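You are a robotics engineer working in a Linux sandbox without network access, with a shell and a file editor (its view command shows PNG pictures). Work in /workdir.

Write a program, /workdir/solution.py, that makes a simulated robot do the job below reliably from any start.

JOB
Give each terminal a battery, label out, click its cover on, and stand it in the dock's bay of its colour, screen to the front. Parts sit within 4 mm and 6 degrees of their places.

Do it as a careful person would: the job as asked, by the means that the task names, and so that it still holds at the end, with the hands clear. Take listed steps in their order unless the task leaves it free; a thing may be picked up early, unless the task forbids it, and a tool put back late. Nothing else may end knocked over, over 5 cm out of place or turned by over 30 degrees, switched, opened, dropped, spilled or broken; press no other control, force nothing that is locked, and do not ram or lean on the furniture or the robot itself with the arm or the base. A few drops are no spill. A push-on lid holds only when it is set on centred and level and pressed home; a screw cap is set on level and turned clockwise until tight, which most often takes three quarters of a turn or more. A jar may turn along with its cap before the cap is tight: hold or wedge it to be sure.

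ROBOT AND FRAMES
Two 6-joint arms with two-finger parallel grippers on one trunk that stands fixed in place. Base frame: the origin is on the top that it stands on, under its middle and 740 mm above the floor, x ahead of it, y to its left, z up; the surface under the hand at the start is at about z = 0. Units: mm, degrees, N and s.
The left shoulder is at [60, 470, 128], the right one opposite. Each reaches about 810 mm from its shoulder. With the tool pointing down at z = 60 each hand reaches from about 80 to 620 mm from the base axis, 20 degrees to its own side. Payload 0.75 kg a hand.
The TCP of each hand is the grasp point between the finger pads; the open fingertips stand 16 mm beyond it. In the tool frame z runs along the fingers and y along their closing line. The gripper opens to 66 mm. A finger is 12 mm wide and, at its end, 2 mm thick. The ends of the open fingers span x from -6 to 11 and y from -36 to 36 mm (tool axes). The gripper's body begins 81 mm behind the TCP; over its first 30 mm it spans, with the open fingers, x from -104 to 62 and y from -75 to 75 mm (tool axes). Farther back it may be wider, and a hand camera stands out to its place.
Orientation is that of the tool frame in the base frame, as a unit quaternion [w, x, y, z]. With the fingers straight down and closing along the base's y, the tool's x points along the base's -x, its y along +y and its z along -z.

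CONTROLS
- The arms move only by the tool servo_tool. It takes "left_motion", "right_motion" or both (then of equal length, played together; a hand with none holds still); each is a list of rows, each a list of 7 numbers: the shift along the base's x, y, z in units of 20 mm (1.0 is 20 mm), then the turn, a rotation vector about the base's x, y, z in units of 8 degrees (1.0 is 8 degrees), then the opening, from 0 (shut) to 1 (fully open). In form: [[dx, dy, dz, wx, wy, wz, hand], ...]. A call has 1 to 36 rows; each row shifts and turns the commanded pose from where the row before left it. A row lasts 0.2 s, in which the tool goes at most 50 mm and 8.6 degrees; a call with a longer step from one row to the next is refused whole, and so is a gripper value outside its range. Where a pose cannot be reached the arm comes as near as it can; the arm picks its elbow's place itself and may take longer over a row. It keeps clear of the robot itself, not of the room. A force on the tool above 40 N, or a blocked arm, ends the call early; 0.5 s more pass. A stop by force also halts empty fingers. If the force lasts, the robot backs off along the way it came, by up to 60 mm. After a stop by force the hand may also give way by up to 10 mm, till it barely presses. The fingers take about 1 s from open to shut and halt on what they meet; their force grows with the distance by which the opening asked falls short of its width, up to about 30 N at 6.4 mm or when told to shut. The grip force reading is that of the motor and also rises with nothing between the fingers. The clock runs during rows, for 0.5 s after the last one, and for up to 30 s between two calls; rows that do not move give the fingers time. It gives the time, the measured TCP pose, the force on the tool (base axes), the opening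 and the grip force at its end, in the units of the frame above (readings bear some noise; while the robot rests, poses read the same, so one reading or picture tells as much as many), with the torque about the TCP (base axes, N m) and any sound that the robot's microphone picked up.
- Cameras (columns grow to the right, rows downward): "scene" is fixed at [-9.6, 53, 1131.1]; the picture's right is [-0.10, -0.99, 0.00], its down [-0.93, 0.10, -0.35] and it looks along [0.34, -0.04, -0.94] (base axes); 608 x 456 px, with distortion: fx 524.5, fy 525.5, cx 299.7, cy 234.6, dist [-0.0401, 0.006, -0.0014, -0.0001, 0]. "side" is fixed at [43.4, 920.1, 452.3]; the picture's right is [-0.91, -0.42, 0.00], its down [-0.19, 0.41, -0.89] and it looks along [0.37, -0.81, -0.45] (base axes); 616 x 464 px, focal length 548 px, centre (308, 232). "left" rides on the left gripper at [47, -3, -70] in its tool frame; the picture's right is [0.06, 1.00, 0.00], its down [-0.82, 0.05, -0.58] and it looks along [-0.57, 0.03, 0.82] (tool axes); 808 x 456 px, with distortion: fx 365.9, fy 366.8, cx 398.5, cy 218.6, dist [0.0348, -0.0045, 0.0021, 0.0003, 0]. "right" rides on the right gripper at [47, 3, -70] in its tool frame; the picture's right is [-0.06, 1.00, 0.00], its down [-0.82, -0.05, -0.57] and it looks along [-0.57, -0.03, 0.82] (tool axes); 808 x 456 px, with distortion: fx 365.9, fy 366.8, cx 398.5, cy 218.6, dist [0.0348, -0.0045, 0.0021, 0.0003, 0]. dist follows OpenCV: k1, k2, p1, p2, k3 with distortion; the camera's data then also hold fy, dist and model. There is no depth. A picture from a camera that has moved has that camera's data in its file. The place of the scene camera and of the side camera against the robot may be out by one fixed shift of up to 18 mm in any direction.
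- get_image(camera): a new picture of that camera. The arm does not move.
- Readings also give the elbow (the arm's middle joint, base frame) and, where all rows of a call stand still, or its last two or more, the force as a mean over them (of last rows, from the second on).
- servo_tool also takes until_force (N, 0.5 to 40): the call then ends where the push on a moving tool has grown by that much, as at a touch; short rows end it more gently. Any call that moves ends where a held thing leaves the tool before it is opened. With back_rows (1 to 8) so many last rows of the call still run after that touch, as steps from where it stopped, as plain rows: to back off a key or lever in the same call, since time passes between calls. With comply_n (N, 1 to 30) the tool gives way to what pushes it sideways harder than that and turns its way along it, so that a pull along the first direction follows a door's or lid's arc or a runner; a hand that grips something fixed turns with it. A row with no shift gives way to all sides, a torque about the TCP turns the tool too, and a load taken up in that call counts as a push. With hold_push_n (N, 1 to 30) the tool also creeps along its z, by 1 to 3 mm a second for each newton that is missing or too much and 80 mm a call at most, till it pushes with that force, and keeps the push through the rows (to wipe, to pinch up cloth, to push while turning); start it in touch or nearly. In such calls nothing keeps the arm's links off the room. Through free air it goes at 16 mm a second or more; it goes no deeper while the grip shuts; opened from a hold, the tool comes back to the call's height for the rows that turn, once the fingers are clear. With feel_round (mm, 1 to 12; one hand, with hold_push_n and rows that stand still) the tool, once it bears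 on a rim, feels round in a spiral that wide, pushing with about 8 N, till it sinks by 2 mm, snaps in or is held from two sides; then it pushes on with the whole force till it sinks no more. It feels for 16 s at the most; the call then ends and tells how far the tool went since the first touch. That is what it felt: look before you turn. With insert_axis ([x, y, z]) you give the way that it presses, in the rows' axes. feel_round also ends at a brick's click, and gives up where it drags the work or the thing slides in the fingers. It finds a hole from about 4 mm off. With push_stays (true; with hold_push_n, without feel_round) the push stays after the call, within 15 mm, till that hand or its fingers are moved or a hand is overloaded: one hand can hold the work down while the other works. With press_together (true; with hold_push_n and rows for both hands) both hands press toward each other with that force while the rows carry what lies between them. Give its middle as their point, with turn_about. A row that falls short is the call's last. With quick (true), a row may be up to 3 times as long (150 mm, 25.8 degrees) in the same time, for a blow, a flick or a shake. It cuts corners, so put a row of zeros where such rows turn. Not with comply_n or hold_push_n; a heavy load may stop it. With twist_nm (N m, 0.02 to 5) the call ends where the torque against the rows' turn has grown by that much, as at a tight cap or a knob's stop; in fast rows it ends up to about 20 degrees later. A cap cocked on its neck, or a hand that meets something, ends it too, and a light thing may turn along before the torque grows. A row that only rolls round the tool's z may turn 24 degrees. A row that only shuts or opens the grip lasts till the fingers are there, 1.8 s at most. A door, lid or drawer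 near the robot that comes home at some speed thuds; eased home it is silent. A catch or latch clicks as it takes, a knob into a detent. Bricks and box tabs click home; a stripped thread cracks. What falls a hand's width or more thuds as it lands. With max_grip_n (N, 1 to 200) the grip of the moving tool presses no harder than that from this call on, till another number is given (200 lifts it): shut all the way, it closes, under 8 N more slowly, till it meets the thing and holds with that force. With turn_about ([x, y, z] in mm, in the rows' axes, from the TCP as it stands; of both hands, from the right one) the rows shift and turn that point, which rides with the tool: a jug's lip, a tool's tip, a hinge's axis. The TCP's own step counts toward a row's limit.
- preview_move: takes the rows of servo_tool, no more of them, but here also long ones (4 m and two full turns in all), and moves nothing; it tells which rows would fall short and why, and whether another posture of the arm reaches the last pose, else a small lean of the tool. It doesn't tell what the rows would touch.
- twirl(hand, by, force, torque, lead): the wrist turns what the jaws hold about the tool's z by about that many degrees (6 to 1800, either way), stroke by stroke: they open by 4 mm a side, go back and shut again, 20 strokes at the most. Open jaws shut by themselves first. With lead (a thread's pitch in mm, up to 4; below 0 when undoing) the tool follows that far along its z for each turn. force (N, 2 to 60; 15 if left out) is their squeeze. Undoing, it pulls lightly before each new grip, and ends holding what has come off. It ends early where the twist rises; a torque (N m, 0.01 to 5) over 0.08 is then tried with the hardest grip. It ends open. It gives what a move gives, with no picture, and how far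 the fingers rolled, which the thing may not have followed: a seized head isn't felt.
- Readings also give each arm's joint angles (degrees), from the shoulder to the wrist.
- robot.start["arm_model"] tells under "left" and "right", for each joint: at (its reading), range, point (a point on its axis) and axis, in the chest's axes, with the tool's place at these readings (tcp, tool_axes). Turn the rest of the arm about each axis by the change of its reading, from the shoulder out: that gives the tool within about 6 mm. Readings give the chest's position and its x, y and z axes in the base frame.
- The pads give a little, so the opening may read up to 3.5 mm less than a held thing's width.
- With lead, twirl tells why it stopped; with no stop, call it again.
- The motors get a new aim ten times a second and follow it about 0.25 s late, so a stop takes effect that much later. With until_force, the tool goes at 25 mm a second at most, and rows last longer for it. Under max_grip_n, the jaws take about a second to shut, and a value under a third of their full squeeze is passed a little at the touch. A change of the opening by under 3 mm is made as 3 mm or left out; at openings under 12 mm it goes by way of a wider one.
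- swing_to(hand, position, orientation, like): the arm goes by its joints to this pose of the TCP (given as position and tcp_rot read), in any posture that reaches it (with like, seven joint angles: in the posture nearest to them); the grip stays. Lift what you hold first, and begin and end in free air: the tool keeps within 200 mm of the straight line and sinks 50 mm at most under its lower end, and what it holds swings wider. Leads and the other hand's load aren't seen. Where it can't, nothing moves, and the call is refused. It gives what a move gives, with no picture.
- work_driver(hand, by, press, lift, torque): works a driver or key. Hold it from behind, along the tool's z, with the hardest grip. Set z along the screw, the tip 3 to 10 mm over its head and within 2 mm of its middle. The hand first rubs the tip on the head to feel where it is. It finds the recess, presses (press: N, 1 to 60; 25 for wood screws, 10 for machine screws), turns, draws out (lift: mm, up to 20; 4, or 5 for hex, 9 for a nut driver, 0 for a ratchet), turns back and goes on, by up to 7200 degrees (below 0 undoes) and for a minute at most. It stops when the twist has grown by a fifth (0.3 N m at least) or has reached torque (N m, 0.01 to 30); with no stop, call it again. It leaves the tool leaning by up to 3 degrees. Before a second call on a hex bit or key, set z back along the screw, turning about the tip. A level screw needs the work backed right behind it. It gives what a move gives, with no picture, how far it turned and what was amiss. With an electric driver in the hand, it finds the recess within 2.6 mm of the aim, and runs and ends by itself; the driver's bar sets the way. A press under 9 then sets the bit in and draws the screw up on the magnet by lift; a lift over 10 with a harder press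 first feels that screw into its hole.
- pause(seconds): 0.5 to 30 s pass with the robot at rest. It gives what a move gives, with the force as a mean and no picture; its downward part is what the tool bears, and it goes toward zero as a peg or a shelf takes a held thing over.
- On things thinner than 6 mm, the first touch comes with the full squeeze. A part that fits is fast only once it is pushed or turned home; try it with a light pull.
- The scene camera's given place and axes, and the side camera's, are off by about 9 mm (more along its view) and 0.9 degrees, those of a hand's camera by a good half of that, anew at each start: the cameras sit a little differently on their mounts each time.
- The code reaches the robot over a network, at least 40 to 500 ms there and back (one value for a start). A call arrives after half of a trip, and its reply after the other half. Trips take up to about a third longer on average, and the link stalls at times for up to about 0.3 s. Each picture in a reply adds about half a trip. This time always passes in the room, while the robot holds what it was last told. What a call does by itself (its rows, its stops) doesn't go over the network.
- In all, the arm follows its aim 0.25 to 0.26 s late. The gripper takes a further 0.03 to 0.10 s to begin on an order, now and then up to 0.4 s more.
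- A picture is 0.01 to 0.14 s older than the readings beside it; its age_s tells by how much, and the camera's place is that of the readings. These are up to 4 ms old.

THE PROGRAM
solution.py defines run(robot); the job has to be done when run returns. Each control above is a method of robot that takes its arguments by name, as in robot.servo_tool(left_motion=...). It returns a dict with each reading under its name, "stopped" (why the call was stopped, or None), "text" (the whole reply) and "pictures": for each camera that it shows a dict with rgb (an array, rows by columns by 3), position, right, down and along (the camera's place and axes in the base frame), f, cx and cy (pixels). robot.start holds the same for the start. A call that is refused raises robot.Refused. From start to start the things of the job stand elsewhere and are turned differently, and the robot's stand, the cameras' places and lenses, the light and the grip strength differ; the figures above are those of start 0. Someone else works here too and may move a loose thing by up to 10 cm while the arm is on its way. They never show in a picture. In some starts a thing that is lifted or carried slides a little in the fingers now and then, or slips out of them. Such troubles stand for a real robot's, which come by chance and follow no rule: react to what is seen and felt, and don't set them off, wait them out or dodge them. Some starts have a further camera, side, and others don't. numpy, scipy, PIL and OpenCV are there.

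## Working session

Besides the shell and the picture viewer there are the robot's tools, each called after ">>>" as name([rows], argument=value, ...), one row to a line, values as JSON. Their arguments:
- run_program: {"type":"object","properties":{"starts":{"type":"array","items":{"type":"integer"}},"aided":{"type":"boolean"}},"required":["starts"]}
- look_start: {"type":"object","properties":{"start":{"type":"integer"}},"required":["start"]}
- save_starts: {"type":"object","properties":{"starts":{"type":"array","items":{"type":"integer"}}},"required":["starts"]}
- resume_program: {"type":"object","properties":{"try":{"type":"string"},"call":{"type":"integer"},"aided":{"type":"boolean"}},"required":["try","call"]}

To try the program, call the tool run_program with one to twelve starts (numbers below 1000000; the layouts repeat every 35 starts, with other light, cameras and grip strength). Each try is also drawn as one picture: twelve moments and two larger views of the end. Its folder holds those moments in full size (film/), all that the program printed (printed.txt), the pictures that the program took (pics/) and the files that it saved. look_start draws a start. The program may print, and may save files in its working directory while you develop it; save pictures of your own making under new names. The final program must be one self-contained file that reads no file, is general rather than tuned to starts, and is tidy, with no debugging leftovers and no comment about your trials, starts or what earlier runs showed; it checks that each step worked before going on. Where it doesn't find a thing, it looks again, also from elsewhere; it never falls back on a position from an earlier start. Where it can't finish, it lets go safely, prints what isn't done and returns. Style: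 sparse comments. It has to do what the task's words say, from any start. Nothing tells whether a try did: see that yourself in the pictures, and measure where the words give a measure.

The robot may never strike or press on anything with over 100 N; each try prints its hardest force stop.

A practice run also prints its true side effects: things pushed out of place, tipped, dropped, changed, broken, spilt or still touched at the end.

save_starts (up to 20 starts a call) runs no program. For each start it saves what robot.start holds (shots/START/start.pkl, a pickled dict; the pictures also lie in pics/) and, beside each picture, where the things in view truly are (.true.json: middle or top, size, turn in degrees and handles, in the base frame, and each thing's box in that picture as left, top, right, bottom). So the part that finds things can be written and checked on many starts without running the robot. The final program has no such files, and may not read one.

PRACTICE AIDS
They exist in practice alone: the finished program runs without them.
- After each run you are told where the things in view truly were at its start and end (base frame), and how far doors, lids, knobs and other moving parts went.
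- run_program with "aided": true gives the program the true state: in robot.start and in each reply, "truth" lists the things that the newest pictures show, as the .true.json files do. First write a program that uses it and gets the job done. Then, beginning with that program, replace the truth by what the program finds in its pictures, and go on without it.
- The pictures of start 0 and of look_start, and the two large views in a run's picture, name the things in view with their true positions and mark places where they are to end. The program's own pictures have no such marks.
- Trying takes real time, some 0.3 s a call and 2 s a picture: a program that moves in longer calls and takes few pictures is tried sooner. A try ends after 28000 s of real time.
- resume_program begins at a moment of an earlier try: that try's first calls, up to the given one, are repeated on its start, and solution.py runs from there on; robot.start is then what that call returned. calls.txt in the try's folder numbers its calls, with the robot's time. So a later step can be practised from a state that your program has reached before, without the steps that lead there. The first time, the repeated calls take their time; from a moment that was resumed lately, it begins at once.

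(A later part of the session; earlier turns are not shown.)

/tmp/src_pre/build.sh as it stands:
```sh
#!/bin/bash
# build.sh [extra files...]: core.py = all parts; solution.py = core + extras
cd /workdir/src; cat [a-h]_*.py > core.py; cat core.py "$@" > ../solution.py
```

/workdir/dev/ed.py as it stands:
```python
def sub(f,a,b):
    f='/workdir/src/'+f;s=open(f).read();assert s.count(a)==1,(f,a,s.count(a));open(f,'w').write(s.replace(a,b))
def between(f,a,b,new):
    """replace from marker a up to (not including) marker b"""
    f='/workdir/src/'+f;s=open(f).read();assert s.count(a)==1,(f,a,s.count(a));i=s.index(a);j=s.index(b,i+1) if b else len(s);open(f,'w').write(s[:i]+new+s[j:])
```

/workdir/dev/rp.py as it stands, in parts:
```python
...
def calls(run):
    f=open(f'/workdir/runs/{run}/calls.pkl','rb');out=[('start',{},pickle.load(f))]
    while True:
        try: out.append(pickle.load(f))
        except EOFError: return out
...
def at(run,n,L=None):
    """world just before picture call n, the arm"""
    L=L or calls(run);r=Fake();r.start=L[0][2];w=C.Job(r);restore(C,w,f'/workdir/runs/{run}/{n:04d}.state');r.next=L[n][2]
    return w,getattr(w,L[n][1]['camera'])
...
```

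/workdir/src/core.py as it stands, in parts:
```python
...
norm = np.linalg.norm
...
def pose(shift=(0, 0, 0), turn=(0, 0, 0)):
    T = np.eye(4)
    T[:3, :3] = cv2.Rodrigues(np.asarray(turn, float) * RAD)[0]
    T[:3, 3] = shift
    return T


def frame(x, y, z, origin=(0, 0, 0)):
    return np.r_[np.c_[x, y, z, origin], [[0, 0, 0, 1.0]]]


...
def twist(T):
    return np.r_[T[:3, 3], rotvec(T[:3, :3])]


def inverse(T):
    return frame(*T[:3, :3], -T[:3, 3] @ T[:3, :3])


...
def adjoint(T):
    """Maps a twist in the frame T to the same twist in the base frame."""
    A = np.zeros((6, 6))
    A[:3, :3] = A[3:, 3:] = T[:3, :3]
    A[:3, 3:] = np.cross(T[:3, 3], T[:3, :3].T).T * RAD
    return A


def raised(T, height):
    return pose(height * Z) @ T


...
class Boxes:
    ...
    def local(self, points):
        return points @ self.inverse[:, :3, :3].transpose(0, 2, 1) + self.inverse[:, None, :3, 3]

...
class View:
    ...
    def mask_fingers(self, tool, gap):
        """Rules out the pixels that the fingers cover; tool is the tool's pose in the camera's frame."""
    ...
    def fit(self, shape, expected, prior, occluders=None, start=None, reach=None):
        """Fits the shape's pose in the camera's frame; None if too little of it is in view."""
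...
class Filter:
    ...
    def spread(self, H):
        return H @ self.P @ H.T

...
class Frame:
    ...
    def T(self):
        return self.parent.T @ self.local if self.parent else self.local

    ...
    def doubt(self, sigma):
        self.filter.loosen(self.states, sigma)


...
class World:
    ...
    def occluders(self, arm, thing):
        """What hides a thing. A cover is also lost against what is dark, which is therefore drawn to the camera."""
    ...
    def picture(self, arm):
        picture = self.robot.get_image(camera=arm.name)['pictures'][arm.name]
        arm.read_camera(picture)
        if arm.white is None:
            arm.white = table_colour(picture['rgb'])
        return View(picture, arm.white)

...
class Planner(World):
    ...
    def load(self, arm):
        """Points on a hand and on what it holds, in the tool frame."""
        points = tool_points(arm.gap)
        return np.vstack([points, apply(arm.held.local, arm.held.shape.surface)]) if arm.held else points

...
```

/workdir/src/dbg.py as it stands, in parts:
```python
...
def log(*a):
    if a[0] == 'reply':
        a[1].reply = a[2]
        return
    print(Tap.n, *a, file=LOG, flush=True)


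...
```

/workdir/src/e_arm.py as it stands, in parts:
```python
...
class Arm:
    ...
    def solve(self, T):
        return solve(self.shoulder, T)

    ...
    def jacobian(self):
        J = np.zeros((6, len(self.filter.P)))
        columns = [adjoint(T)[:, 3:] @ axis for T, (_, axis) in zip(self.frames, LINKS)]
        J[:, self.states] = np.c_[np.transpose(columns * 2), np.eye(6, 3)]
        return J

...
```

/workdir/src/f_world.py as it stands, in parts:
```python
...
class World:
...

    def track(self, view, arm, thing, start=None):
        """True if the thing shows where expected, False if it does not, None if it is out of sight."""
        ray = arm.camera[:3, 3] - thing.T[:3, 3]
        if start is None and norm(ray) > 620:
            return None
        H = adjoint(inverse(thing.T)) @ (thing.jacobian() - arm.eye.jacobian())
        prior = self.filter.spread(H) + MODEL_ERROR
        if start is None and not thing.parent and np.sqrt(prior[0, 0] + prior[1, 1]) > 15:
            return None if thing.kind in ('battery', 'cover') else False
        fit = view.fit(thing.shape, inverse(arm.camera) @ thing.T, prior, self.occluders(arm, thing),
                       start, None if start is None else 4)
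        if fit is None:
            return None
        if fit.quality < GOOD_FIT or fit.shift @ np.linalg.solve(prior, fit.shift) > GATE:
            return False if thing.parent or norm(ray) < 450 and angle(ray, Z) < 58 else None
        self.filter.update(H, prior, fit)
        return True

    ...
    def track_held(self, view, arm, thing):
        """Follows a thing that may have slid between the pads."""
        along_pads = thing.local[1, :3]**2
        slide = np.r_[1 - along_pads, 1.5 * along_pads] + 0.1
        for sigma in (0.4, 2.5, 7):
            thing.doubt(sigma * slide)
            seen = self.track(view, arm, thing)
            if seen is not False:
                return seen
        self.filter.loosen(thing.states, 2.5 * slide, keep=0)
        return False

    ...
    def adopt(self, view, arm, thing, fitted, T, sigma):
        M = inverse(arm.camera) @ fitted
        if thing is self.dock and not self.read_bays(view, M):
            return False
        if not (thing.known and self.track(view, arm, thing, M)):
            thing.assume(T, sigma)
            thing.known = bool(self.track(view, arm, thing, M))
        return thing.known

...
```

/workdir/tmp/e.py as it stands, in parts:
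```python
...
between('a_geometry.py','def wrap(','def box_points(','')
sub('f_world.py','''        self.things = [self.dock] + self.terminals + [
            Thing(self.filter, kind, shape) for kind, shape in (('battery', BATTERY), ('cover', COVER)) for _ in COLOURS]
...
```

View /workdir/tmp/v.png

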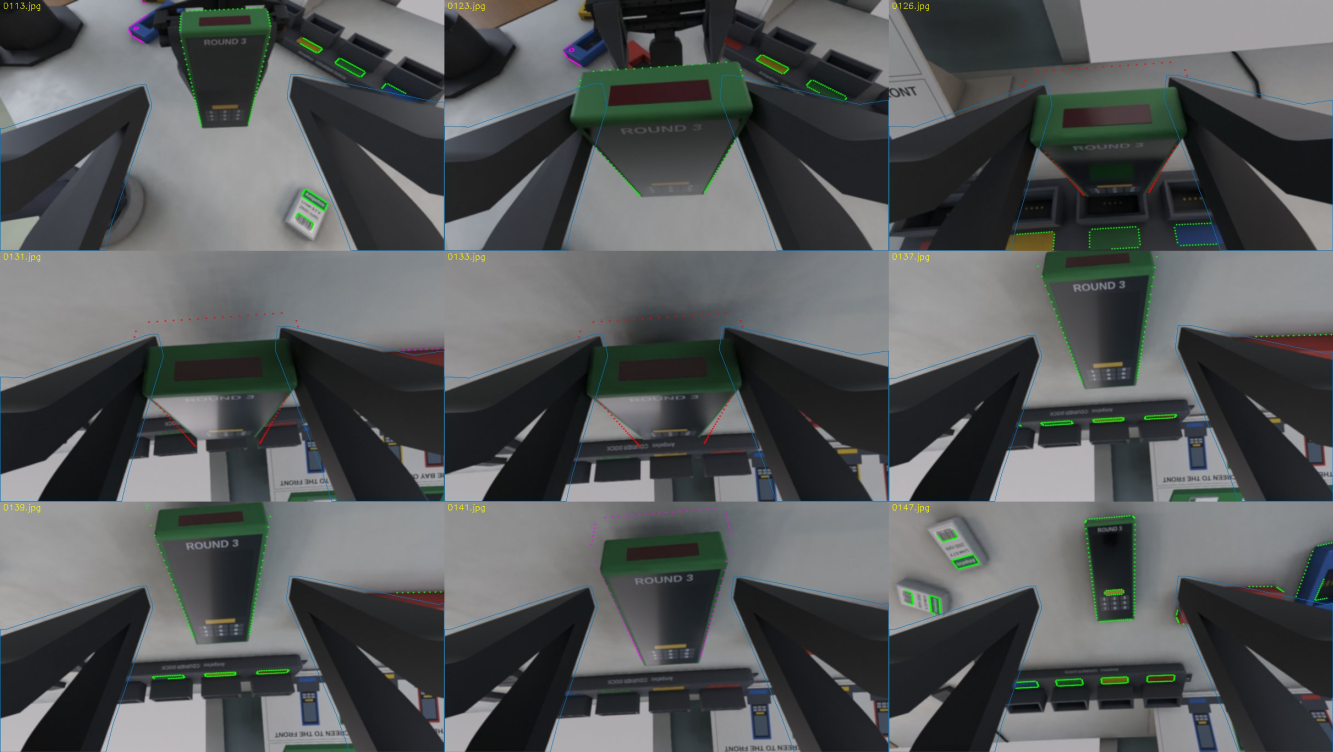

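```bash
cd /workdir; sed -n '/def find_edges/,$p' src/c_vision.py; cat src/d_filter.py
```

```text
    def find_edges(self, features, pixels, normals, along, reach):
        """Searches along the normals for a fall of the features; gives its offsets and its contrast."""
        steps = np.arange(-reach - 4, reach + 5)
        line = pixels[:, None] + steps[:, None] * normals[:, None]
        spread = unit(along) * np.minimum(norm(along, axis=1, keepdims=True), 8)
        rgb = np.mean([self.sample(self.rgb, line + k * spread[:, None]) for k in (-0.4, -0.2, 0, 0.2, 0.4)], 0)
        level = np.zeros(line.shape[:2])
        for feature in set(features):
            level[features == feature] = feature_map(rgb[features == feature], FEATURES[feature])
        clear = self.sample(self.clear, line) > 0.99
        contrast = np.clip(level[:, 2:-6] - level[:, 6:-2], 0, 1.2) * (clear[:, 2:-6] & clear[:, 6:-2])
        best = (contrast * (1 - 0.4 * (steps[4:-4] / (reach + 1))**2)).argmax(1)
        rows = np.arange(len(best))
        slope = dot(rgb[:, :-1] - rgb[:, 1:], (rgb[rows, best + 2] - rgb[rows, best + 6])[:, None])
        weight = np.maximum(slope[rows[:, None], best[:, None] + np.arange(2, 6)], 0)**2 + 1e-6
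        return best - reach + weight @ np.arange(-1.5, 2) / weight.sum(1), contrast[rows, best]

    def fit(self, shape, expected, prior, occluders=None, start=None, reach=None):
        """Fits the shape's pose in the camera's frame; None if too little of it is in view."""
        M = expected if start is None else start
        information = np.linalg.inv(prior)
        final = 2
        while final:
            index, points, pixels, normals, along = self.edge_points(shape, M, occluders)
            weight = np.minimum(norm(along, axis=1) / 4, 1)
            if weight.sum() < 8:
                return None
            if reach is None:
                J = self.gradient(M, points, normals)
                reach = int(np.clip(3 * np.sqrt(dot(J @ prior, J).mean()), 4, 32))
            offsets, contrast = self.find_edges(shape.feature[index], pixels, normals, along, reach)
            found = pixels + offsets[:, None] * normals
            for k in range(3):
                residual = dot(found - self.project(apply(M, points)), normals)
                J = self.gradient(M, points, normals)
                scale = max(1.0, 0.5 * reach * 0.7**k)
                w = weight * (contrast > 0.25) / (scale * (1 + (residual / scale)**2))**2
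                covariance = np.linalg.inv(J.T @ (J * w[:, None]) + information)
                step = covariance @ (J.T @ (w * residual) - information @ twist(inverse(expected) @ M))
                M = M @ pose(step[:3], step[3:])
            final -= reach <= 4
            reach = max(3, int(reach * 0.6))
        per_mm = self.focal[0] / apply(M, points)[:, 2]
        hit = (contrast > 0.25) & (np.abs(residual) < np.clip(0.7 * per_mm, 2, 3))
        groups = weight[:, None] * np.c_[np.abs(J[:, :2]) / per_mm[:, None], shape.mark[index]]
        slack = max(0.04 * weight.sum(), 2.5)
        quality = ((groups[hit].sum(0) + slack * hit.mean()) / (groups.sum(0) + slack)).min()
        visible = len(index) / max(len(shape.seen_from(inverse(M)[:3, 3])[0]), len(index))
        return Fit(twist(inverse(expected) @ M), covariance, quality, visible)

    def detect(self, blob, camera, area, occluders, hollow=False, count=4):
        """Table poses at which the blob shows best in a top view of the area; if hollow, its rim will do."""
        rects = np.array(blob.rects, float)
        cell = max(2.5, rects[:, 2].min() / 6)
        xs, ys = (np.arange(low, high, cell, dtype=np.float32) for low, high in zip(*area))
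        ground = np.stack(np.broadcast_arrays(xs[None], ys[:, None], np.float32(0)), -1)
        level, known = np.inf, True
        for height in {blob.low, blob.high}:
            points = apply(inverse(camera), ground + height * Z)
            pixels = self.project(points)
            known &= (self.sample(self.clear, pixels) > 0.99) & (norm(points, axis=2) < 720) & (points[..., 2] > 25)
            rgb = self.sample(self.rgb, pixels)
            here = feature_map(rgb, blob.feature)
            if blob.feature == 'dark':
                here = np.clip(here - 0.3 - 2 * feature_map(rgb, 'vivid'), 0, 1)
            if hollow:
                here = cv2.morphologyEx(cv2.dilate(here * known, None), cv2.MORPH_CLOSE, np.ones((15, 15)))
            level = np.minimum(level, here)
        level = np.float32(level * known)
        shown = level > 0.05
        if shown.any():
            level[shown] *= ~occluders.hide(np.zeros(3), apply(inverse(camera), ground[shown] + blob.high * Z), 2)
        middle = rects[:, :2].mean(0)
        rects[:, :2] -= middle
        radius = int(norm(np.abs(rects[:, :2]) + rects[:, 2:] + 8, axis=1).max() / cell) + 1
        x, y, width, height = cv2.boundingRect(np.uint8(level > 0.1))
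        level, xs, ys = level[y:y + height, x:x + width], xs[x:], ys[y:]
        if level.sum() * cell**2 < rects[:, 2:].prod(1).sum():
            return []
        grid = np.stack(np.meshgrid(*[np.arange(-radius, radius + 1) * cell] * 2), -1)
        scores = []
        for yaw in blob.yaws:
            local = grid @ pose(turn=yaw * Z)[:2, :2]
            outside = (np.abs(local[:, :, None] - rects[:, :2]) - rects[:, 2:]).max(3).min(2)
            inner, ring = outside < 0, (outside > 1) & (outside < 8)
            kernel = np.float32(inner / inner.sum() - ring / ring.sum())
            scores.append(fftconvolve(level, kernel, 'same'))
        best, poses = np.max(scores, 0), []
        for _ in range(count):
            i, j = np.unravel_index(best.argmax(), best.shape)
            if best[i, j] < 0.25:
                break
            yaw = blob.yaws[np.argmax([score[i, j] for score in scores])]
            poses.append([pose((xs[j], ys[i], 0), (yaw + way) * Z) @ pose(np.r_[-middle, 0]) for way in blob.ways])
            cv2.circle(best, (int(j), int(i)), int(0.8 * radius), 0, -1)
        return poses


# ---------------------------------------------------------------- estimates

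class Filter:
    """The joint covariance of all estimates; each member applies its own share of a correction."""

    def __init__(self):
        self.P = np.zeros((0, 0))
        self.members = []

    def add(self, member, sigma):
        member.states = len(self.P) + np.arange(len(sigma))
        self.members.append(member)
        self.P = np.pad(self.P, (0, len(sigma)))
        self.loosen(member.states, sigma)

    def loosen(self, states, sigma, keep=1.0):
        self.P[states] *= keep
        self.P[:, states] *= keep
        self.P[states, states] += np.square(sigma)

    def spread(self, H):
        return H @ self.P @ H.T

    def update(self, H, prior, fit):
        information = np.linalg.inv(prior)
        gain = self.P @ H.T @ information
        step = gain @ fit.shift
        self.P -= gain @ (prior - fit.covariance) @ gain.T
        self.P = (self.P + self.P.T) / 2
        for member in self.members:
            member.correct(step[member.states])
        # A large step leaves a share of its size as linearisation error.
        size = norm(fit.shift[3:]) * RAD
        self.P += np.diag((size * step)**2)


class Frame:
    """An estimated pose, in the base frame or relative to a parent."""

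    def __init__(self, estimates, parent=None, sigma=np.zeros(6)):
        self.filter, self.parent, self.local = estimates, parent, pose()
        estimates.add(self, sigma)

    @property
    def T(self):
        return self.parent.T @ self.local if self.parent else self.local

    def jacobian(self):
        J = self.parent.jacobian() if self.parent else np.zeros((6, len(self.filter.P)))
        J[:, self.states] += adjoint(self.T)
        return J

    def correct(self, step):
        self.local = self.local @ pose(step[:3], step[3:])

    def assume(self, T, sigma, parent=None):
        self.parent = parent
        self.local = inverse(parent.T) @ T if parent else T
        self.filter.loosen(self.states, sigma, keep=0)

    def doubt(self, sigma):
        self.filter.loosen(self.states, sigma)


class Thing(Frame):
    def __init__(self, estimates, kind, shape, colour=None):
        super().__init__(estimates)
        self.kind, self.shape, self.colour = kind, shape, colour
        self.name = f'{colour} {kind}' if colour else kind
        self.known = self.seen = self.astray = False
        self.stage = 0

    def boxes(self):
        return [(self.T, low, high) for low, high in self.shape.solids]

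    def surroundings(self, reach):
        return self.T[:2, 3] - reach, self.T[:2, 3] + reach

    def lose(self):
        self.assume(self.T, np.zeros(6))
        self.known, self.astray = False, True

    @property
    def roll(self):
        """Which face is down, as a turn about the length; for a held thing, once the hand points down."""
        x, _, z = -self.local[2, :3] if self.parent else self.local[2, :3]
        return 90 * round(np.arctan2(-x, z) / RAD / 90) % 360

    @property
    def upturned(self):
        """Whether it has to be turned over to be worked with."""
        return self.roll == 180 and self.stage < 2

    def settled(self):
        """The nearest pose flat on the table."""
        lying = self.shape.lying(self.roll)
        return flattened(self.T @ inverse(lying)) @ lying

    def awry(self):
        """Whether it stands on its side, or leans or lies on something else."""
        off = twist(inverse(self.settled()) @ self.T)
        return self.roll % 180 > 0 or norm(off[:3]) > 3.5 or norm(off[3:]) > 6
```

```bash
cd /workdir; cat > tmp/sl.py <<'E'
from rp import *
from itertools import product
run,n=sys.argv[1],int(sys.argv[2]);L=calls(run)
w,arm=at(run,n,L);view=w.picture(arm);view.mask_fingers(C.inverse(arm.camera)@arm.T,arm.gap);t=arm.held
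along=t.local[1,:3]**2;slide=np.r_[1-along,1.5*along]+0.1;t.doubt(7.4*slide)
H=C.adjoint(C.inverse(t.T))@(t.jacobian()-arm.eye.jacobian());prior=w.filter.spread(H)+C.MODEL_ERROR
E=C.inverse(arm.camera)@t.T
for x,z,a in product((-8,0,8),(-8,0,8),(-10,0,10)):
    S=C.inverse(arm.camera)@arm.T@C.pose((x,0,z),a*C.Y)@t.local
    f=view.fit(t.shape,E,prior,w.occluders(arm,t),S)
    if f: print(x,z,a,'q %.2f'%f.quality,C.twist(t.local@C.pose(f.shift[:3],f.shift[3:])@C.inverse(t.local)),'%.0f'%(f.shift@np.linalg.solve(prior,f.shift)))
E
./py tmp/sl.py 033_start128 126; ls runs; for r in runs/0{26,27,31,33}_*; do grep -H "SETBACK" $r/log.txt | grep -v "settle" | cut -c6-100; done | head -60
```

```text
-8 -8 -10 q 1.00 [-11.9  -0.1   4.8   0.1   1.4   0.3] 3
-8 -8 0 q 1.00 [-11.9  -0.1   4.8   0.1   1.4   0.3] 3
-8 -8 10 q 1.00 [-11.9  -0.1   4.8   0.2   1.4   0.3] 3
-8 0 -10 q 1.00 [-11.9  -0.1   4.8   0.2   1.4   0.3] 3
-8 0 0 q 1.00 [-11.9  -0.1   4.8   0.1   1.4   0.3] 3
-8 0 10 q 1.00 [-11.9  -0.1   4.8   0.1   1.4   0.3] 3
-8 8 -10 q 1.00 [-11.9  -0.1   4.8   0.1   1.4   0.3] 3
-8 8 0 q 1.00 [-11.9  -0.1   4.8   0.1   1.4   0.3] 3
-8 8 10 q 1.00 [-11.9  -0.1   4.8   0.1   1.4   0.3] 3
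0 -8 -10 q 1.00 [-11.9  -0.1   4.8   0.2   1.4   0.3] 3
0 -8 0 q 1.00 [-11.9  -0.1   4.8   0.1   1.4   0.3] 3
0 -8 10 q 1.00 [-11.9  -0.1   4.8   0.1   1.4   0.3] 3
0 0 -10 q 0.11 [-0.4 -0.  -0.9  0.3  1.4  0.2] 0
0 0 0 q 0.11 [-0.4 -0.  -0.9  0.3  1.4  0.2] 0
0 0 10 q 0.11 [-0.4 -0.  -0.9  0.3  1.4  0.2] 0
0 8 -10 q 0.11 [-0.4 -0.  -0.9  0.3  1.4  0.2] 0
0 8 0 q 0.11 [-0.4 -0.  -0.9  0.3  1.4  0.2] 0
0 8 10 q 0.11 [-0.4 -0.  -0.9  0.3  1.4  0.2] 0
8 -8 -10 q 0.11 [-0.4 -0.  -0.9  0.3  1.4  0.2] 0
8 -8 0 q 0.11 [-0.4 -0.  -0.9  0.3  1.4  0.2] 0
8 -8 10 q 0.11 [-0.4 -0.  -0.9  0.3  1.4  0.2] 0
8 0 -10 q 0.11 [-0.4 -0.  -0.9  0.3  1.4  0.2] 0
8 0 0 q 0.11 [-0.4 -0.  -0.9  0.3  1.4  0.2] 0
8 0 10 q 0.11 [-0.4 -0.  -0.9  0.3  1.4  0.2] 0
8 8 -10 q 1.00 [-11.9  -0.1   4.8   0.2   1.4   0.3] 3
8 8 0 q 0.11 [-0.4 -0.  -0.9  0.3  1.4  0.2] 0
8 8 10 q 0.53 [-11.7   0.4  13.2   0.4  23.7   0.2] 20
026_start79
026_start81
026_start82
026_start84
026_start85
026_start87
026_start88
026_start89
026_start91
026_start93
026_start94
026_start96
027_start100
027_start101
027_start102
027_start103
027_start16
027_start2
027_start22
027_start36
027_start69
027_start85
027_start97
027_start98
029_start0
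029_start12
029_start20
029_start5
030_start104
030_start105
030_start106
030_start107
030_start108
030_start109
030_start110
030_start111
030_start16
030_start22
030_start36
030_start98
031_start112
031_start113
031_start114
031_start115
031_start116
031_start117
031_start118
031_start119
031_start120
031_start121
031_start122
031_start123
032_start124
032_start125
032_start126
032_start127
032_start128
032_start129
032_start130
032_start131
032_start132
032_start133
032_start134
032_start135
033_start126
033_start128
033_start130
033_start133
033_start135
026_start79/log.txt:155 SETBACK the red terminal is not where it was
026_start85/log.txt:26 SETBACK the left arm was stopped
026_start85/log.txt:30 SETBACK the green terminal has moved
026_start85/log.txt:131 SETBACK the green terminal has moved
026_start87/log.txt:171 SETBACK the cover is not where it was
026_start87/log.txt:390 SETBACK the left arm was stopped
026_start88/log.txt:195 SETBACK the cover is not where it was
026_start91/log.txt:291 SETBACK the blue terminal is not where it was
026_start93/log.txt:159 SETBACK the battery is not where it was
027_start100/log.txt:29 SETBACK the battery is not where it was
027_start100/log.txt:156 SETBACK slip
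027_start100/log.txt:217 SETBACK slip
027_start100/log.txt:384 SETBACK slip
027_start100/log.txt:466 SETBACK slip
027_start101/log.txt:151 SETBACK slip
027_start101/log.txt:174 SETBACK slip
027_start101/log.txt:331 SETBACK slip
027_start101/log.txt:404 SETBACK slip
027_start101/log.txt:528 SETBACK the right arm was stopped
027_start102/log.txt:123 SETBACK the left arm was stopped
027_start102/log.txt:215 SETBACK slip
027_start102/log.txt:330 SETBACK the right arm was stopped
027_start102/log.txt:367 SETBACK slip
027_start102/log.txt:444 SETBACK slip
027_start102/log.txt:463 SETBACK slip
027_start103/log.txt:145 SETBACK slip
027_start103/log.txt:191 SETBACK slip
027_start103/log.txt:344 SETBACK slip
027_start103/log.txt:386 SETBACK slip
027_start16/log.txt:45 SETBACK slip
027_start16/log.txt:150 SETBACK slip
027_start16/log.txt:335 SETBACK slip
027_start16/log.txt:392 SETBACK the cover does not go on the blue terminal
027_start16/log.txt:443 SETBACK the cover does not go on the blue terminal
027_start16/log.txt:498 SETBACK slip
027_start16/log.txt:553 SETBACK the cover does not go on the blue terminal
027_start16/log.txt:608 SETBACK the cover does not go on the blue terminal
027_start16/log.txt:665 SETBACK the cover does not go on the blue terminal
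027_start16/log.txt:734 SETBACK the cover does not go on the blue terminal
027_start16/log.txt:793 SETBACK the cover does not go on the blue terminal
027_start16/log.txt:860 SETBACK the cover does not go on the blue terminal
027_start16/log.txt:919 SETBACK the cover does not go on the blue terminal
027_start16/log.txt:930 SETBACK no place for the yellow terminal
027_start16/log.txt:932 SETBACK no place for the yellow terminal
027_start16/log.txt:934 SETBACK no place for the yellow terminal
027_start16/log.txt:936 SETBACK no place for the yellow terminal
027_start2/log.txt:33 SETBACK the left arm was stopped
027_start2/log.txt:129 SETBACK slip
027_start2/log.txt:156 SETBACK slip
027_start2/log.txt:192 SETBACK slip
027_start2/log.txt:277 SETBACK the red terminal is not where it was
027_start2/log.txt:310 SETBACK slip
027_start2/log.txt:321 SETBACK the cover is not where it was
027_start2/log.txt:334 SETBACK the cover has moved
027_start2/log.txt:364 SETBACK the right arm was stopped
027_start2/log.txt:530 SETBACK the blue terminal is not where it was
027_start2/log.txt:538 SETBACK the right arm was stopped
027_start22/log.txt:76 SETBACK slip
027_start22/log.txt:147 SETBACK slip
027_start22/log.txt:157 SETBACK the red terminal is not where it was
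```

```bash
cd /workdir; ./py - <<'E'
import sys;sys.path.insert(0,'dev')
from ed import *
sub('f_world.py','def track(self, view, arm, thing, start=None):','def track(self, view, arm, thing, start=None, reach=None):')
sub('f_world.py','''self.occluders(arm, thing),
                       start, None if start is None else 4)''','''self.occluders(arm, thing), start, reach)''')
sub('f_world.py','''        for sigma in (0.4, 2.5, 7):
            thing.doubt(sigma * slide)
            seen = self.track(view, arm, thing)
            if seen is not False:
                return seen
''','''        for sigma, sunk in ((0.4, 0), (2.5, 0), (7, 0), (2, 9), (2, 16)):
            thing.doubt(sigma * slide)
            seen = self.track(view, arm, thing, inverse(arm.camera) @ raised(thing.T, -sunk))
            if seen or seen is None and not sunk:
                return seen
''')
sub('f_world.py','if not (thing.known and self.track(view, arm, thing, M)):','if not (thing.known and self.track(view, arm, thing, M, 4)):')
sub('f_world.py','bool(self.track(view, arm, thing, M))','bool(self.track(view, arm, thing, M, 4))')
E
grep -n "\.track(" src/*.py | grep -v core; src/build.sh dbg.py
./py - <<'E'
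import json,glob,numpy as np
np.set_printoptions(precision=0,suppress=True)
for run in ('032_start124','032_start126'):
    fs=sorted(glob.glob(f'/workdir/runs/{run}/pics/*_right.json'))
    P=[(f.split('/')[-1][:3],np.array(json.load(open(f))['position'])) for f in fs]
    # long stays at one place
    i=0
    while i<len(P):
        j=i
        while j+1<len(P) and np.linalg.norm((P[j+1][1]-P[i][1])[:2])<15: j+=1
        if j-i>=9: print(run,P[i][0],P[j][0],j-i+1,P[i][1],[(a,int(b[2])) for a,b in P[i:j+1]])
        i=j+1
E
```

```text
src/f_world.py:110:        seen = self.track(view, arm, thing)
src/f_world.py:114:            if self.track(view, arm, thing):
src/f_world.py:125:            seen = self.track(view, arm, thing, inverse(arm.camera) @ raised(thing.T, -sunk))
src/f_world.py:159:        if not (thing.known and self.track(view, arm, thing, M, 4)):
src/f_world.py:161:            thing.known = bool(self.track(view, arm, thing, M, 4))
032_start124 069 102 14 [183.  38. 130.] [('069', 130), ('071', 121), ('073', 118), ('076', 119), ('078', 117), ('082', 120), ('084', 117), ('086', 118), ('088', 117), ('092', 122), ('094', 120), ('096', 116), ('100', 120), ('102', 116)]
032_start126 273 294 10 [155.  80. 123.] [('273', 122), ('275', 113), ('277', 110), ('279', 111), ('282', 112), ('284', 111), ('287', 116), ('289', 113), ('291', 107), ('294', 126)]
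032_start126 407 444 17 [172.  -9. 124.] [('407', 123), ('409', 112), ('412', 111), ('414', 111), ('416', 113), ('418', 114), ('420', 114), ('422', 111), ('425', 114), ('427', 111), ('429', 112), ('431', 110), ('434', 115), ('436', 112), ('438', 111), ('440', 104), ('444', 124)]
032_start126 457 491 15 [172. -12. 122.] [('457', 122), ('459', 112), ('461', 111), ('463', 111), ('465', 111), ('468', 109), ('471', 115), ('473', 114), ('475', 109), ('478', 115), ('480', 113), ('482', 110), ('484', 111), ('486', 104), ('491', 122)]
032_start126 596 640 21 [172. -11. 124.] [('596', 123), ('598', 113), ('600', 111), ('602', 111), ('604', 113), ('606', 110), ('609', 115), ('611', 110), ('613', 112), ('615', 110), ('618', 116), ('620', 116), ('622', 112), ('624', 112), ('626', 113), ('628', 113), ('630', 110), ('633', 114), ('636', 114), ('638', 112), ('640', 110)]
032_start126 666 696 13 [170. -10. 122.] [('666', 122), ('668', 113), ('670', 113), ('672', 114), ('675', 111), ('678', 116), ('680', 114), ('682', 111), ('685', 116), ('687', 115), ('689', 114), ('691', 106), ('696', 122)]
```

```bash
cd /workdir; cat tmp/mont.py; cd runs; ../py ../tmp/mont.py ../tmp/v.png 4 0.42 $(for n in 076 078 086 088 094 096 100 102; do echo 032_start124/pics/${n}_right.png; done) $(for n in 602 606 613 615 628 630 638 640; do echo 032_start126/pics/${n}_right.png; done)
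```

```text
import sys,cv2,numpy as np
def mont(files,out,cols,scale=1):
    ims=[cv2.imread(f) for f in files]
    h,w=max(i.shape[0] for i in ims),max(i.shape[1] for i in ims)
    rows=(len(ims)+cols-1)//cols
    M=np.zeros((rows*h,cols*w,3),np.uint8)
    for k,i in enumerate(ims):
        M[k//cols*h:k//cols*h+i.shape[0],k%cols*w:k%cols*w+i.shape[1]]=i
        cv2.putText(M,files[k][-28:],(k%cols*w+5,k//cols*h+15),0,0.5,(0,255,255),1)
    if scale!=1: M=cv2.resize(M,None,fx=scale,fy=scale,interpolation=cv2.INTER_AREA if scale<1 else cv2.INTER_CUBIC)
    cv2.imwrite(out,M)
if __name__=='__main__':
    mont(sys.argv[4:],sys.argv[1],int(sys.argv[2]),float(sys.argv[3]))
```

View /workdir/tmp/v.png

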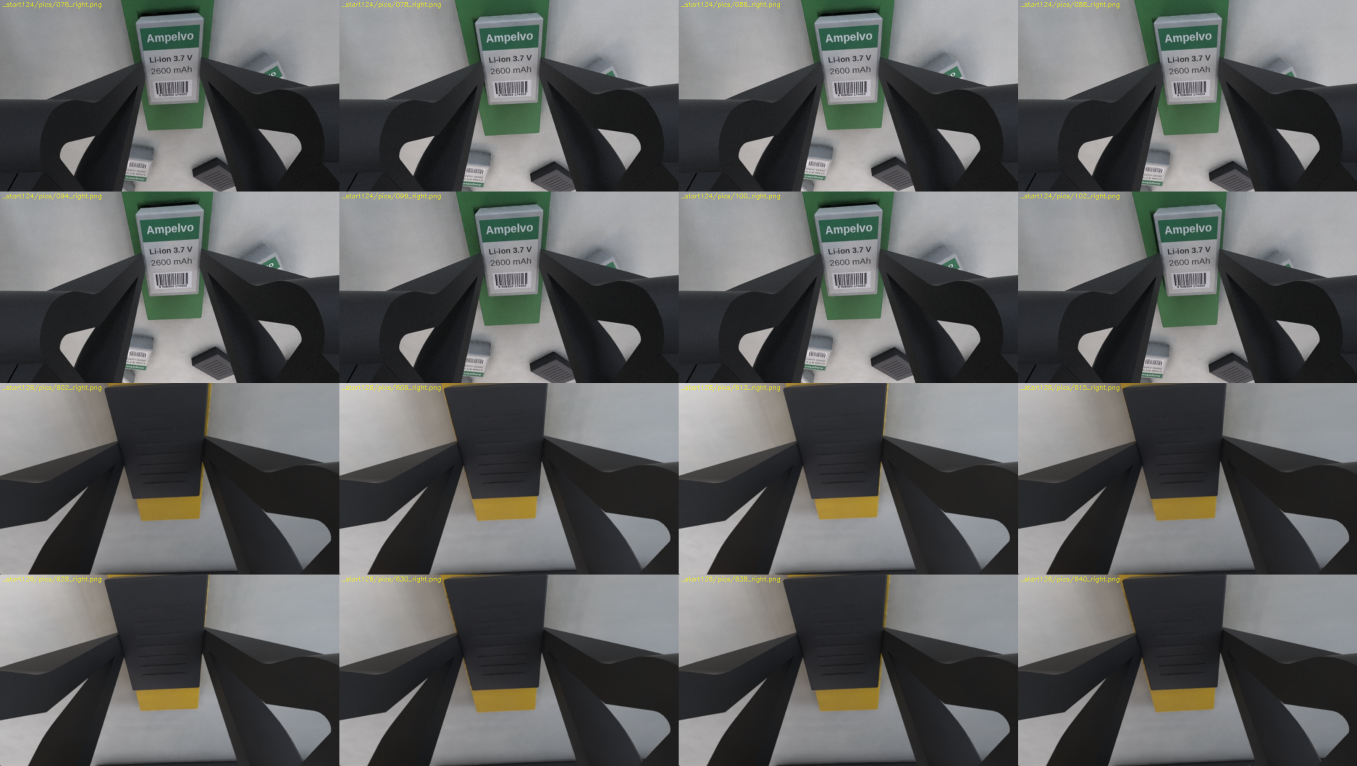

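```bash
cd /workdir; for r in runs/0{26,31,33}_*; do echo $r $(grep -c lowered $r/log.txt) $(grep -c "seated" $r/log.txt) $(grep -c " align" $r/log.txt) $(grep -c "bay 20" $r/log.txt); done | column -c 200; cat tmp/low.py
```

```text
import glob,re,numpy as np,collections
np.set_printoptions(precision=1,suppress=True,linewidth=200)
num=lambda s:np.array(re.findall(r'-?\d+\.?\d*',s),float)
B=[];Cv=[]
for f in sorted(glob.glob('runs/0*/log.txt')):
    kind=None;tries=[];press=[];al=None;na=0
    for l in open(f):
        if ' align ' in l: al=num(l.split('align')[1]);na+=1
        if ' held ' in l: na=0
        if ' pick ' in l or 'seated' in l or 'SETBACK' in l:
            if tries: (B if kind=='battery' else Cv).append((f[5:-8],n0,tries,press,l.split()[1],na))
            tries=[];press=[]
            if ' pick ' in l: kind=l.split()[2]
        if 'lowered' in l:
            if not tries: n0=l.split()[0]
            tries.append(num(l.split('lowered')[1]))
        if ' press ' in l: press.append(int(l.split()[2]))
for name,R in (('battery',B),('cover',Cv)):
    print(name,len(R),collections.Counter((len(r[2]),r[4]) for r in R),'aligns',np.mean([r[5] for r in R]))
    a=np.array([r[2][0] for r in R]);print(' first: mean',a.mean(0),'sd',a.std(0))
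    for r in R:
        if len(r[2])>2 or r[4]!='seated' or len(r[3])>1: print(' ',r[0],r[1],*[t[:3] for t in r[2]],r[3],r[4])
a=np.array([r[2][0] for r in B]);c=a[:,2]>9.5
for i in (0,1):
    e=np.arange(-2,2.1,.4);print('xy'[i],[f'{m:.1f}:{c[(a[:,i]>=m-.2)&(a[:,i]<m+.2)].sum()}/{((a[:,i]>=m-.2)&(a[:,i]<m+.2)).sum()}' for m in e])
a=np.array([r[2][-1] for r in Cv]);d=np.hypot(a[:,0],a[:,1]);print(np.histogram(d,np.arange(0,2.6,.3))[0])
a=np.array([r[2][-1] for r in B if r[4]=='seated']);d=np.hypot(a[:,0],a[:,1]);print(np.histogram(d,np.arange(0,2.6,.3))[0])bash: column: command not found
```

```bash
cd /workdir; ./py tmp/low.py | cut -c1-200; cat > tmp/jd.py <<'E'
"""joint motion during the final descent: commanded change vs actual"""
from rp import *
import glob,re
np.set_printoptions(precision=2)
rows=[]
for d in sorted(glob.glob('/workdir/runs/0*/log.txt')):
    run=d.split('/')[-2]
    if run[:3] not in ('026','031','033'): continue
    ns=[(int(l.split()[0]),np.array(re.findall(r'-?\d+\.?\d*',l.split('lowered')[1]),float)) for l in open(d) if 'lowered' in l]
    L=calls(run)
    for n,off in ns:
        try: s0=pickle.load(open(f'/workdir/runs/{run}/{n-2:04d}.state','rb'));s1=pickle.load(open(f'/workdir/runs/{run}/{n:04d}.state','rb'))
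        except FileNotFoundError: continue
        i=0 if L[n][1]['camera']=='left' else 1;a0,a1=s0['arms'][i],s1['arms'][i]
        def rd(k):
            p=list(L[k][2]['pictures'].values())[0];u,_,v=np.linalg.svd(np.c_[p['right'],p['down'],p['along']])
            return C.solve(a0['nominal'],C.frame(*(u@v).T,p['position'])@C.inverse(a0['mount']))
        rows.append((run,n,i,a1['aim']-a0['aim'],rd(n)-rd(n-2),a0['trail'],a1['trail'],off,a0['aim']-rd(n-2)-a0['sag']))
pickle.dump(rows,open('/workdir/tmp/jd.pkl','wb'));print(len(rows))
E
./py tmp/jd.py
```

```text
battery 211 Counter({(1, 'seated'): 164, (2, 'seated'): 34, (3, 'seated'): 9, (4, 'seated'): 2, (4, 'SETBACK'): 1, (1, 'SETBACK'): 1}) aligns 3.4123222748815167
 first: mean [ 0.3  0.   7.   0.  -0.2  0.1  0.5  1.   4.2] sd [1.2 0.8 2.9 0.6 0.4 0.2 1.2 2.5 3. ]
  026_start85 77 [ 2.7  0.5 12.1] [ 3.   1.8 12.4] [ 3.1 -0.6 12. ] [-0.4  0.7  7.7] [] seated
  027_start101 364 [ 1.3 -2.1 12. ] [ 4.2 -2.1 12.4] [-0.1 -0.   5.7] [] seated
  027_start102 694 [ 2.1 -1.6 12.2] [ 2.5 -1.1 12.1] [-0.5  1.2  4.3] [] seated
  027_start103 531 [ 0.8  2.6 11.5] [0.5 3.2 9.5] [-0.4  0.1  4.7] [] seated
  030_start107 247 [ 1.4  2.4 12. ] [ 2.6  2.2 12.3] [-0.2 -0.6  5.6] [] seated
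  030_start108 565 [ 1.7 -0.8 11.3] [ 2.4 -1.1 11.4] [0.4 0.4 7.1] [] seated
  030_start16 78 [ 0.8 -2.1 10.6] [ 2.  -2.6 13.2] [ 0.5 -2.  11.5] [-0.4  0.7  4.4] [] seated
  031_start112 433 [ 3.  -0.3 12. ] [ 2.7 -0.5 12. ] [-0.5  0.6  5.5] [] seated
  031_start120 83 [ 2.2  1.  12.4] [ 4.1  0.8 11.9] [-0.5  0.   6.1] [] seated
  031_start121 51 [ 0.4 -0.9 11.2] [ 1.1 -1.5 11.8] [ 1.  -1.1 12.4] [ 0.2 -0.6 11.7] [] SETBACK
  031_start122 314 [ 3.  -0.6 12.4] [ 3.2 -0.7 11.6] [-0.4  0.1  5.1] [] seated
  033_start128 334 [ 2.3 -0.7 12.3] [ 2.4 -0.1 12.3] [ 0.5 -0.7  9. ] [] seated
  033_start133 130 [ 0.2 -1.4  9. ] [] SETBACK
cover 233 Counter({(1, 'seated'): 160, (2, 'seated'): 44, (4, 'SETBACK'): 18, (3, 'seated'): 7, (1, 'SETBACK'): 2, (4, 'seated'): 1, (2, 'SETBACK'): 1}) aligns 4.218884120171674
 first: mean [ 0.5 -0.4  2.9  0.  -0.2  0.   0.8  1.9  6.9] sd [1.1 0.7 2.1 0.2 0.3 0.3 1.6 4.  3.1]
  026_start81 301 [ 3.  -0.7  6. ] [-0.1 -0.8  1.5] [14, 20] seated
  026_start82 440 [1.7 0.7 6.1] [ 2.1 -1.8  5.9] [ 1.9 -0.5  6.1] [ 0.4 -0.1  1.3] [14, 20] seated
  026_start88 85 [-0.3 -0.9  1.9] [14, 20] seated
  026_start89 107 [2.2 2.  6. ] [ 0.2 -0.3  3.2] [14, 20] seated
  026_start91 89 [ 3.  -2.5  6. ] [ 0.4 -0.2  1.6] [14, 20] seated
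  026_start93 217 [-0.3 -0.4  1.9] [14, 20] seated
  026_start93 326 [-0.3 -0.8  1.4] [14, 20] seated
  026_start94 93 [ 1.5 -1.5  3.8] [-0.2  0.1  1.5] [14, 20] seated
  027_start101 237 [ 3.4 -0.2  6.4] [ 2.6 -1.   6.3] [-0.3  0.5  1.6] [14] seated
  027_start102 584 [ 1.6 -0.8  6. ] [0.4 0.3 2.4] [14, 20] seated
  027_start103 245 [ 1.5 -0.3  6.4] [ 2.  -0.6  6.3] [-0.4  0.6  2.8] [14, 20] seated
  027_start16 111 [ 0.2 -0.3  1.2] [14, 20] seated
  027_start16 366 [ 2.1 -1.1  6.2] [ 0.6 -0.4  6.1] [0.4 0.1 6.1] [ 1.9 -0.9  6. ] [] SETBACK
  027_start16 423 [0.5 0.6 5.9] [ 0.9 -0.7  6.1] [ 0.9 -0.2  6.2] [0.6 0.2 5.9] [] SETBACK
  027_start16 480 [ 2.1 -0.5  6. ] [ 1.3 -0.   6.1] [] SETBACK
  027_start16 531 [ 2.2 -1.2  6.4] [ 2.1 -0.5  6.3] [0.2 0.  6.1] [1.9 0.4 6.1] [] SETBACK
  027_start16 582 [ 0.6 -0.8  6.2] [ 1.6 -1.1  6.1] [ 0.2 -0.   6.2] [ 0.1 -0.1  6. ] [] SETBACK
  027_start16 639 [ 2.1 -1.1  6.2] [ 0.6 -0.3  6. ] [ 0.8 -0.3  6. ] [ 2.9 -0.7  6.1] [] SETBACK
  027_start16 702 [0.5 0.3 6.1] [ 1.3 -0.7  6.1] [ 2.8 -0.8  6.3] [ 1.4 -1.1  6.1] [] SETBACK
  027_start16 767 [ 1.4 -0.8  6.1] [ 1.1 -1.3  6.3] [0.5 0.1 6.1] [ 2.1 -0.4  5.9] [] SETBACK
  027_start16 830 [ 1.9 -1.9  6. ] [ 1.  -0.7  6.5] [ 2. -2.  6.] [ 2.7 -0.5  6.1] [] SETBACK
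  027_start16 889 [-0.2 -0.4  6.1] [ 2.  -1.   6.3] [1.1 0.6 6.5] [ 1.9 -0.5  6.1] [] SETBACK
  027_start36 230 [ 2.5 -0.9  6.3] [-0.3 -0.5  3.4] [14, 20] seated
  027_start69 486 [-0.3 -0.4  1.3] [14, 20] seated
  027_start85 103 [1.9 0.5 6.6] [ 2.3 -0.1  6.4] [0.1 0.8 1.9] [14] seated
  027_start85 400 [-0.4  0.4  2. ] [14, 20] seated
  027_start97 89 [ 3.6 -1.9  6. ] [] SETBACK
  027_start97 142 [ 0.1 -0.3  1.9] [14, 20] seated
  027_start97 622 [ 0.5 -1.   1.4] [14, 20] seated
  027_start98 520 [ 1.9 -0.5  6.3] [ 0.4 -1.   6.2] [ 1.3 -0.3  5.7] [ 0.9 -0.8  5.9] [] SETBACK
  027_start98 581 [ 0.  -0.5  6. ] [ 1.7 -0.4  5.8] [1.4 0.3 6.2] [0.9 0.1 5.8] [] SETBACK
  027_start98 636 [ 2.9 -0.3  6. ] [-0.1  0.1  6. ] [1.5 0.1 6.1] [ 0.8 -0.6  6.1] [] SETBACK
  027_start98 683 [ 0.5 -0.4  6. ] [ 1.1 -0.8  6. ] [ 0.6 -0.4  5.9] [ 2.2 -0.7  6.2] [] SETBACK
  027_start98 736 [ 0.6 -0.4  6.2] [0.3 0.5 6. ] [2.1 0.  6.1] [ 1.3 -1.2  5.9] [] SETBACK
  027_start98 785 [ 1.1 -0.9  6. ] [ 2.  -0.3  6.3] [ 1.4 -0.4  6.1] [0.6 0.2 6. ] [] SETBACK
  027_start98 832 [0.1 0.2 6. ] [ 1.9 -0.5  6.1] [-0.1  0.2  5.9] [ 0.5 -0.8  5.7] [] SETBACK
  027_start98 889 [0.2 0.5 6.2] [ 1.5 -1.1  6.1] [1.3 0.3 5.9] [ 1.7 -0.3  6. ] [] SETBACK
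  027_start98 938 [ 1.  -0.8  5.8] [1.6 0.5 6.1] [ 0.7 -0.4  6. ] [ 0.5 -0.5  5.7] [] SETBACK
  029_start12 378 [-0.4 -0.1  1.6] [14, 20] seated
  029_start12 503 [1.7 2.7 3.7] [-0.3 -0.8  2.1] [14, 20] seated
  029_start12 627 [-0.1 -0.6  3. ] [14, 20] seated
  030_start104 586 [ 2.1 -0.1  6.1] [ 2.2 -0.   6.3] [-0.2 -0.1  2.1] [14] seated
  030_start107 512 [ 2.  -0.5  6.3] [1.9 0.9 6.2] [-0.3 -0.4  1.4] [14, 20] seated
  030_start108 607 [-0.3 -0.5  1.8] [14, 20] seated
  030_start109 85 [3.4 1.2 6.2] [-0.5 -0.8  1.7] [14, 20] seated
  030_start109 237 [-0.1 -0.9  1.6] [14, 20] seated
  030_start110 333 [0.6 1.5 4.9] [ 0.1 -1.1  2.3] [14, 20] seated
  030_start111 234 [-0.1  0.7  3.1] [14, 20] seated
  030_start111 646 [0.4 0.2 1.8] [14, 20] seated
  030_start16 135 [-0.4 -0.3  2. ] [14, 20] seated
  030_start16 430 [ 0.1 -0.5  3.3] [14, 20] seated
  030_start36 273 [ 3.  -1.1  6.3] [-0.4 -0.4  1.6] [14, 20] seated
  030_start36 611 [2.7 0.1 5.9] [ 2.3 -0.2  6. ] [-0.  -0.8  1.4] [14] seated
  031_start113 215 [ 2.4 -0.5  6.1] [-0.1 -0.5  2.7] [14, 20] seated
  031_start113 337 [ 0.5 -0.2  1.4] [14, 20] seated
  031_start113 451 [2.6 0.3 6.7] [-0.3  0.1  1.8] [14, 20] seated
  031_start115 210 [-0.4 -0.4  2.3] [14, 20] seated
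  031_start115 455 [-0.4  0.   1.6] [14, 20] seated
  031_start117 201 [ 0.2 -0.8  1.4] [14, 20] seated
  031_start119 243 [ 0.4 -2.7  5.5] [0.  1.  1.8] [14, 20] seated
  031_start120 276 [ 2.6 -0.5  6.3] [ 2.1 -1.1  6.1] [-0.  -0.2  3.4] [14] seated
  031_start122 83 [3.  2.1 6.5] [ 0.2 -0.9  2.2] [14, 20] seated
  031_start123 338 [-1.1  1.8  1.3] [14, 20, 26, 32] SETBACK
  031_start123 491 [-0.4 -0.3  1.3] [14, 20] seated
  033_start133 204 [-2.9  2.4  6.1] [ 0.1 -0.2  1.8] [14, 20] seated
  033_start135 75 [-0.2 -0.2  2.4] [14, 20] seated
x ['-2.0:0/0', '-1.6:0/0', '-1.2:0/0', '-0.8:0/4', '-0.4:1/89', '-0.0:0/31', '0.4:3/36', '0.8:2/11', '1.2:1/1', '1.6:3/3', '2.0:5/5']
y ['-2.0:3/3', '-1.6:3/3', '-1.2:6/9', '-0.8:9/18', '-0.4:7/32', '-0.0:5/50', '0.4:2/52', '0.8:2/25', '1.2:1/10', '1.6:2/3', '2.0:0/0']
[ 29 102  60  26   2   5   2   4]
[22 79 76 21 11  0  0  0]
286
```

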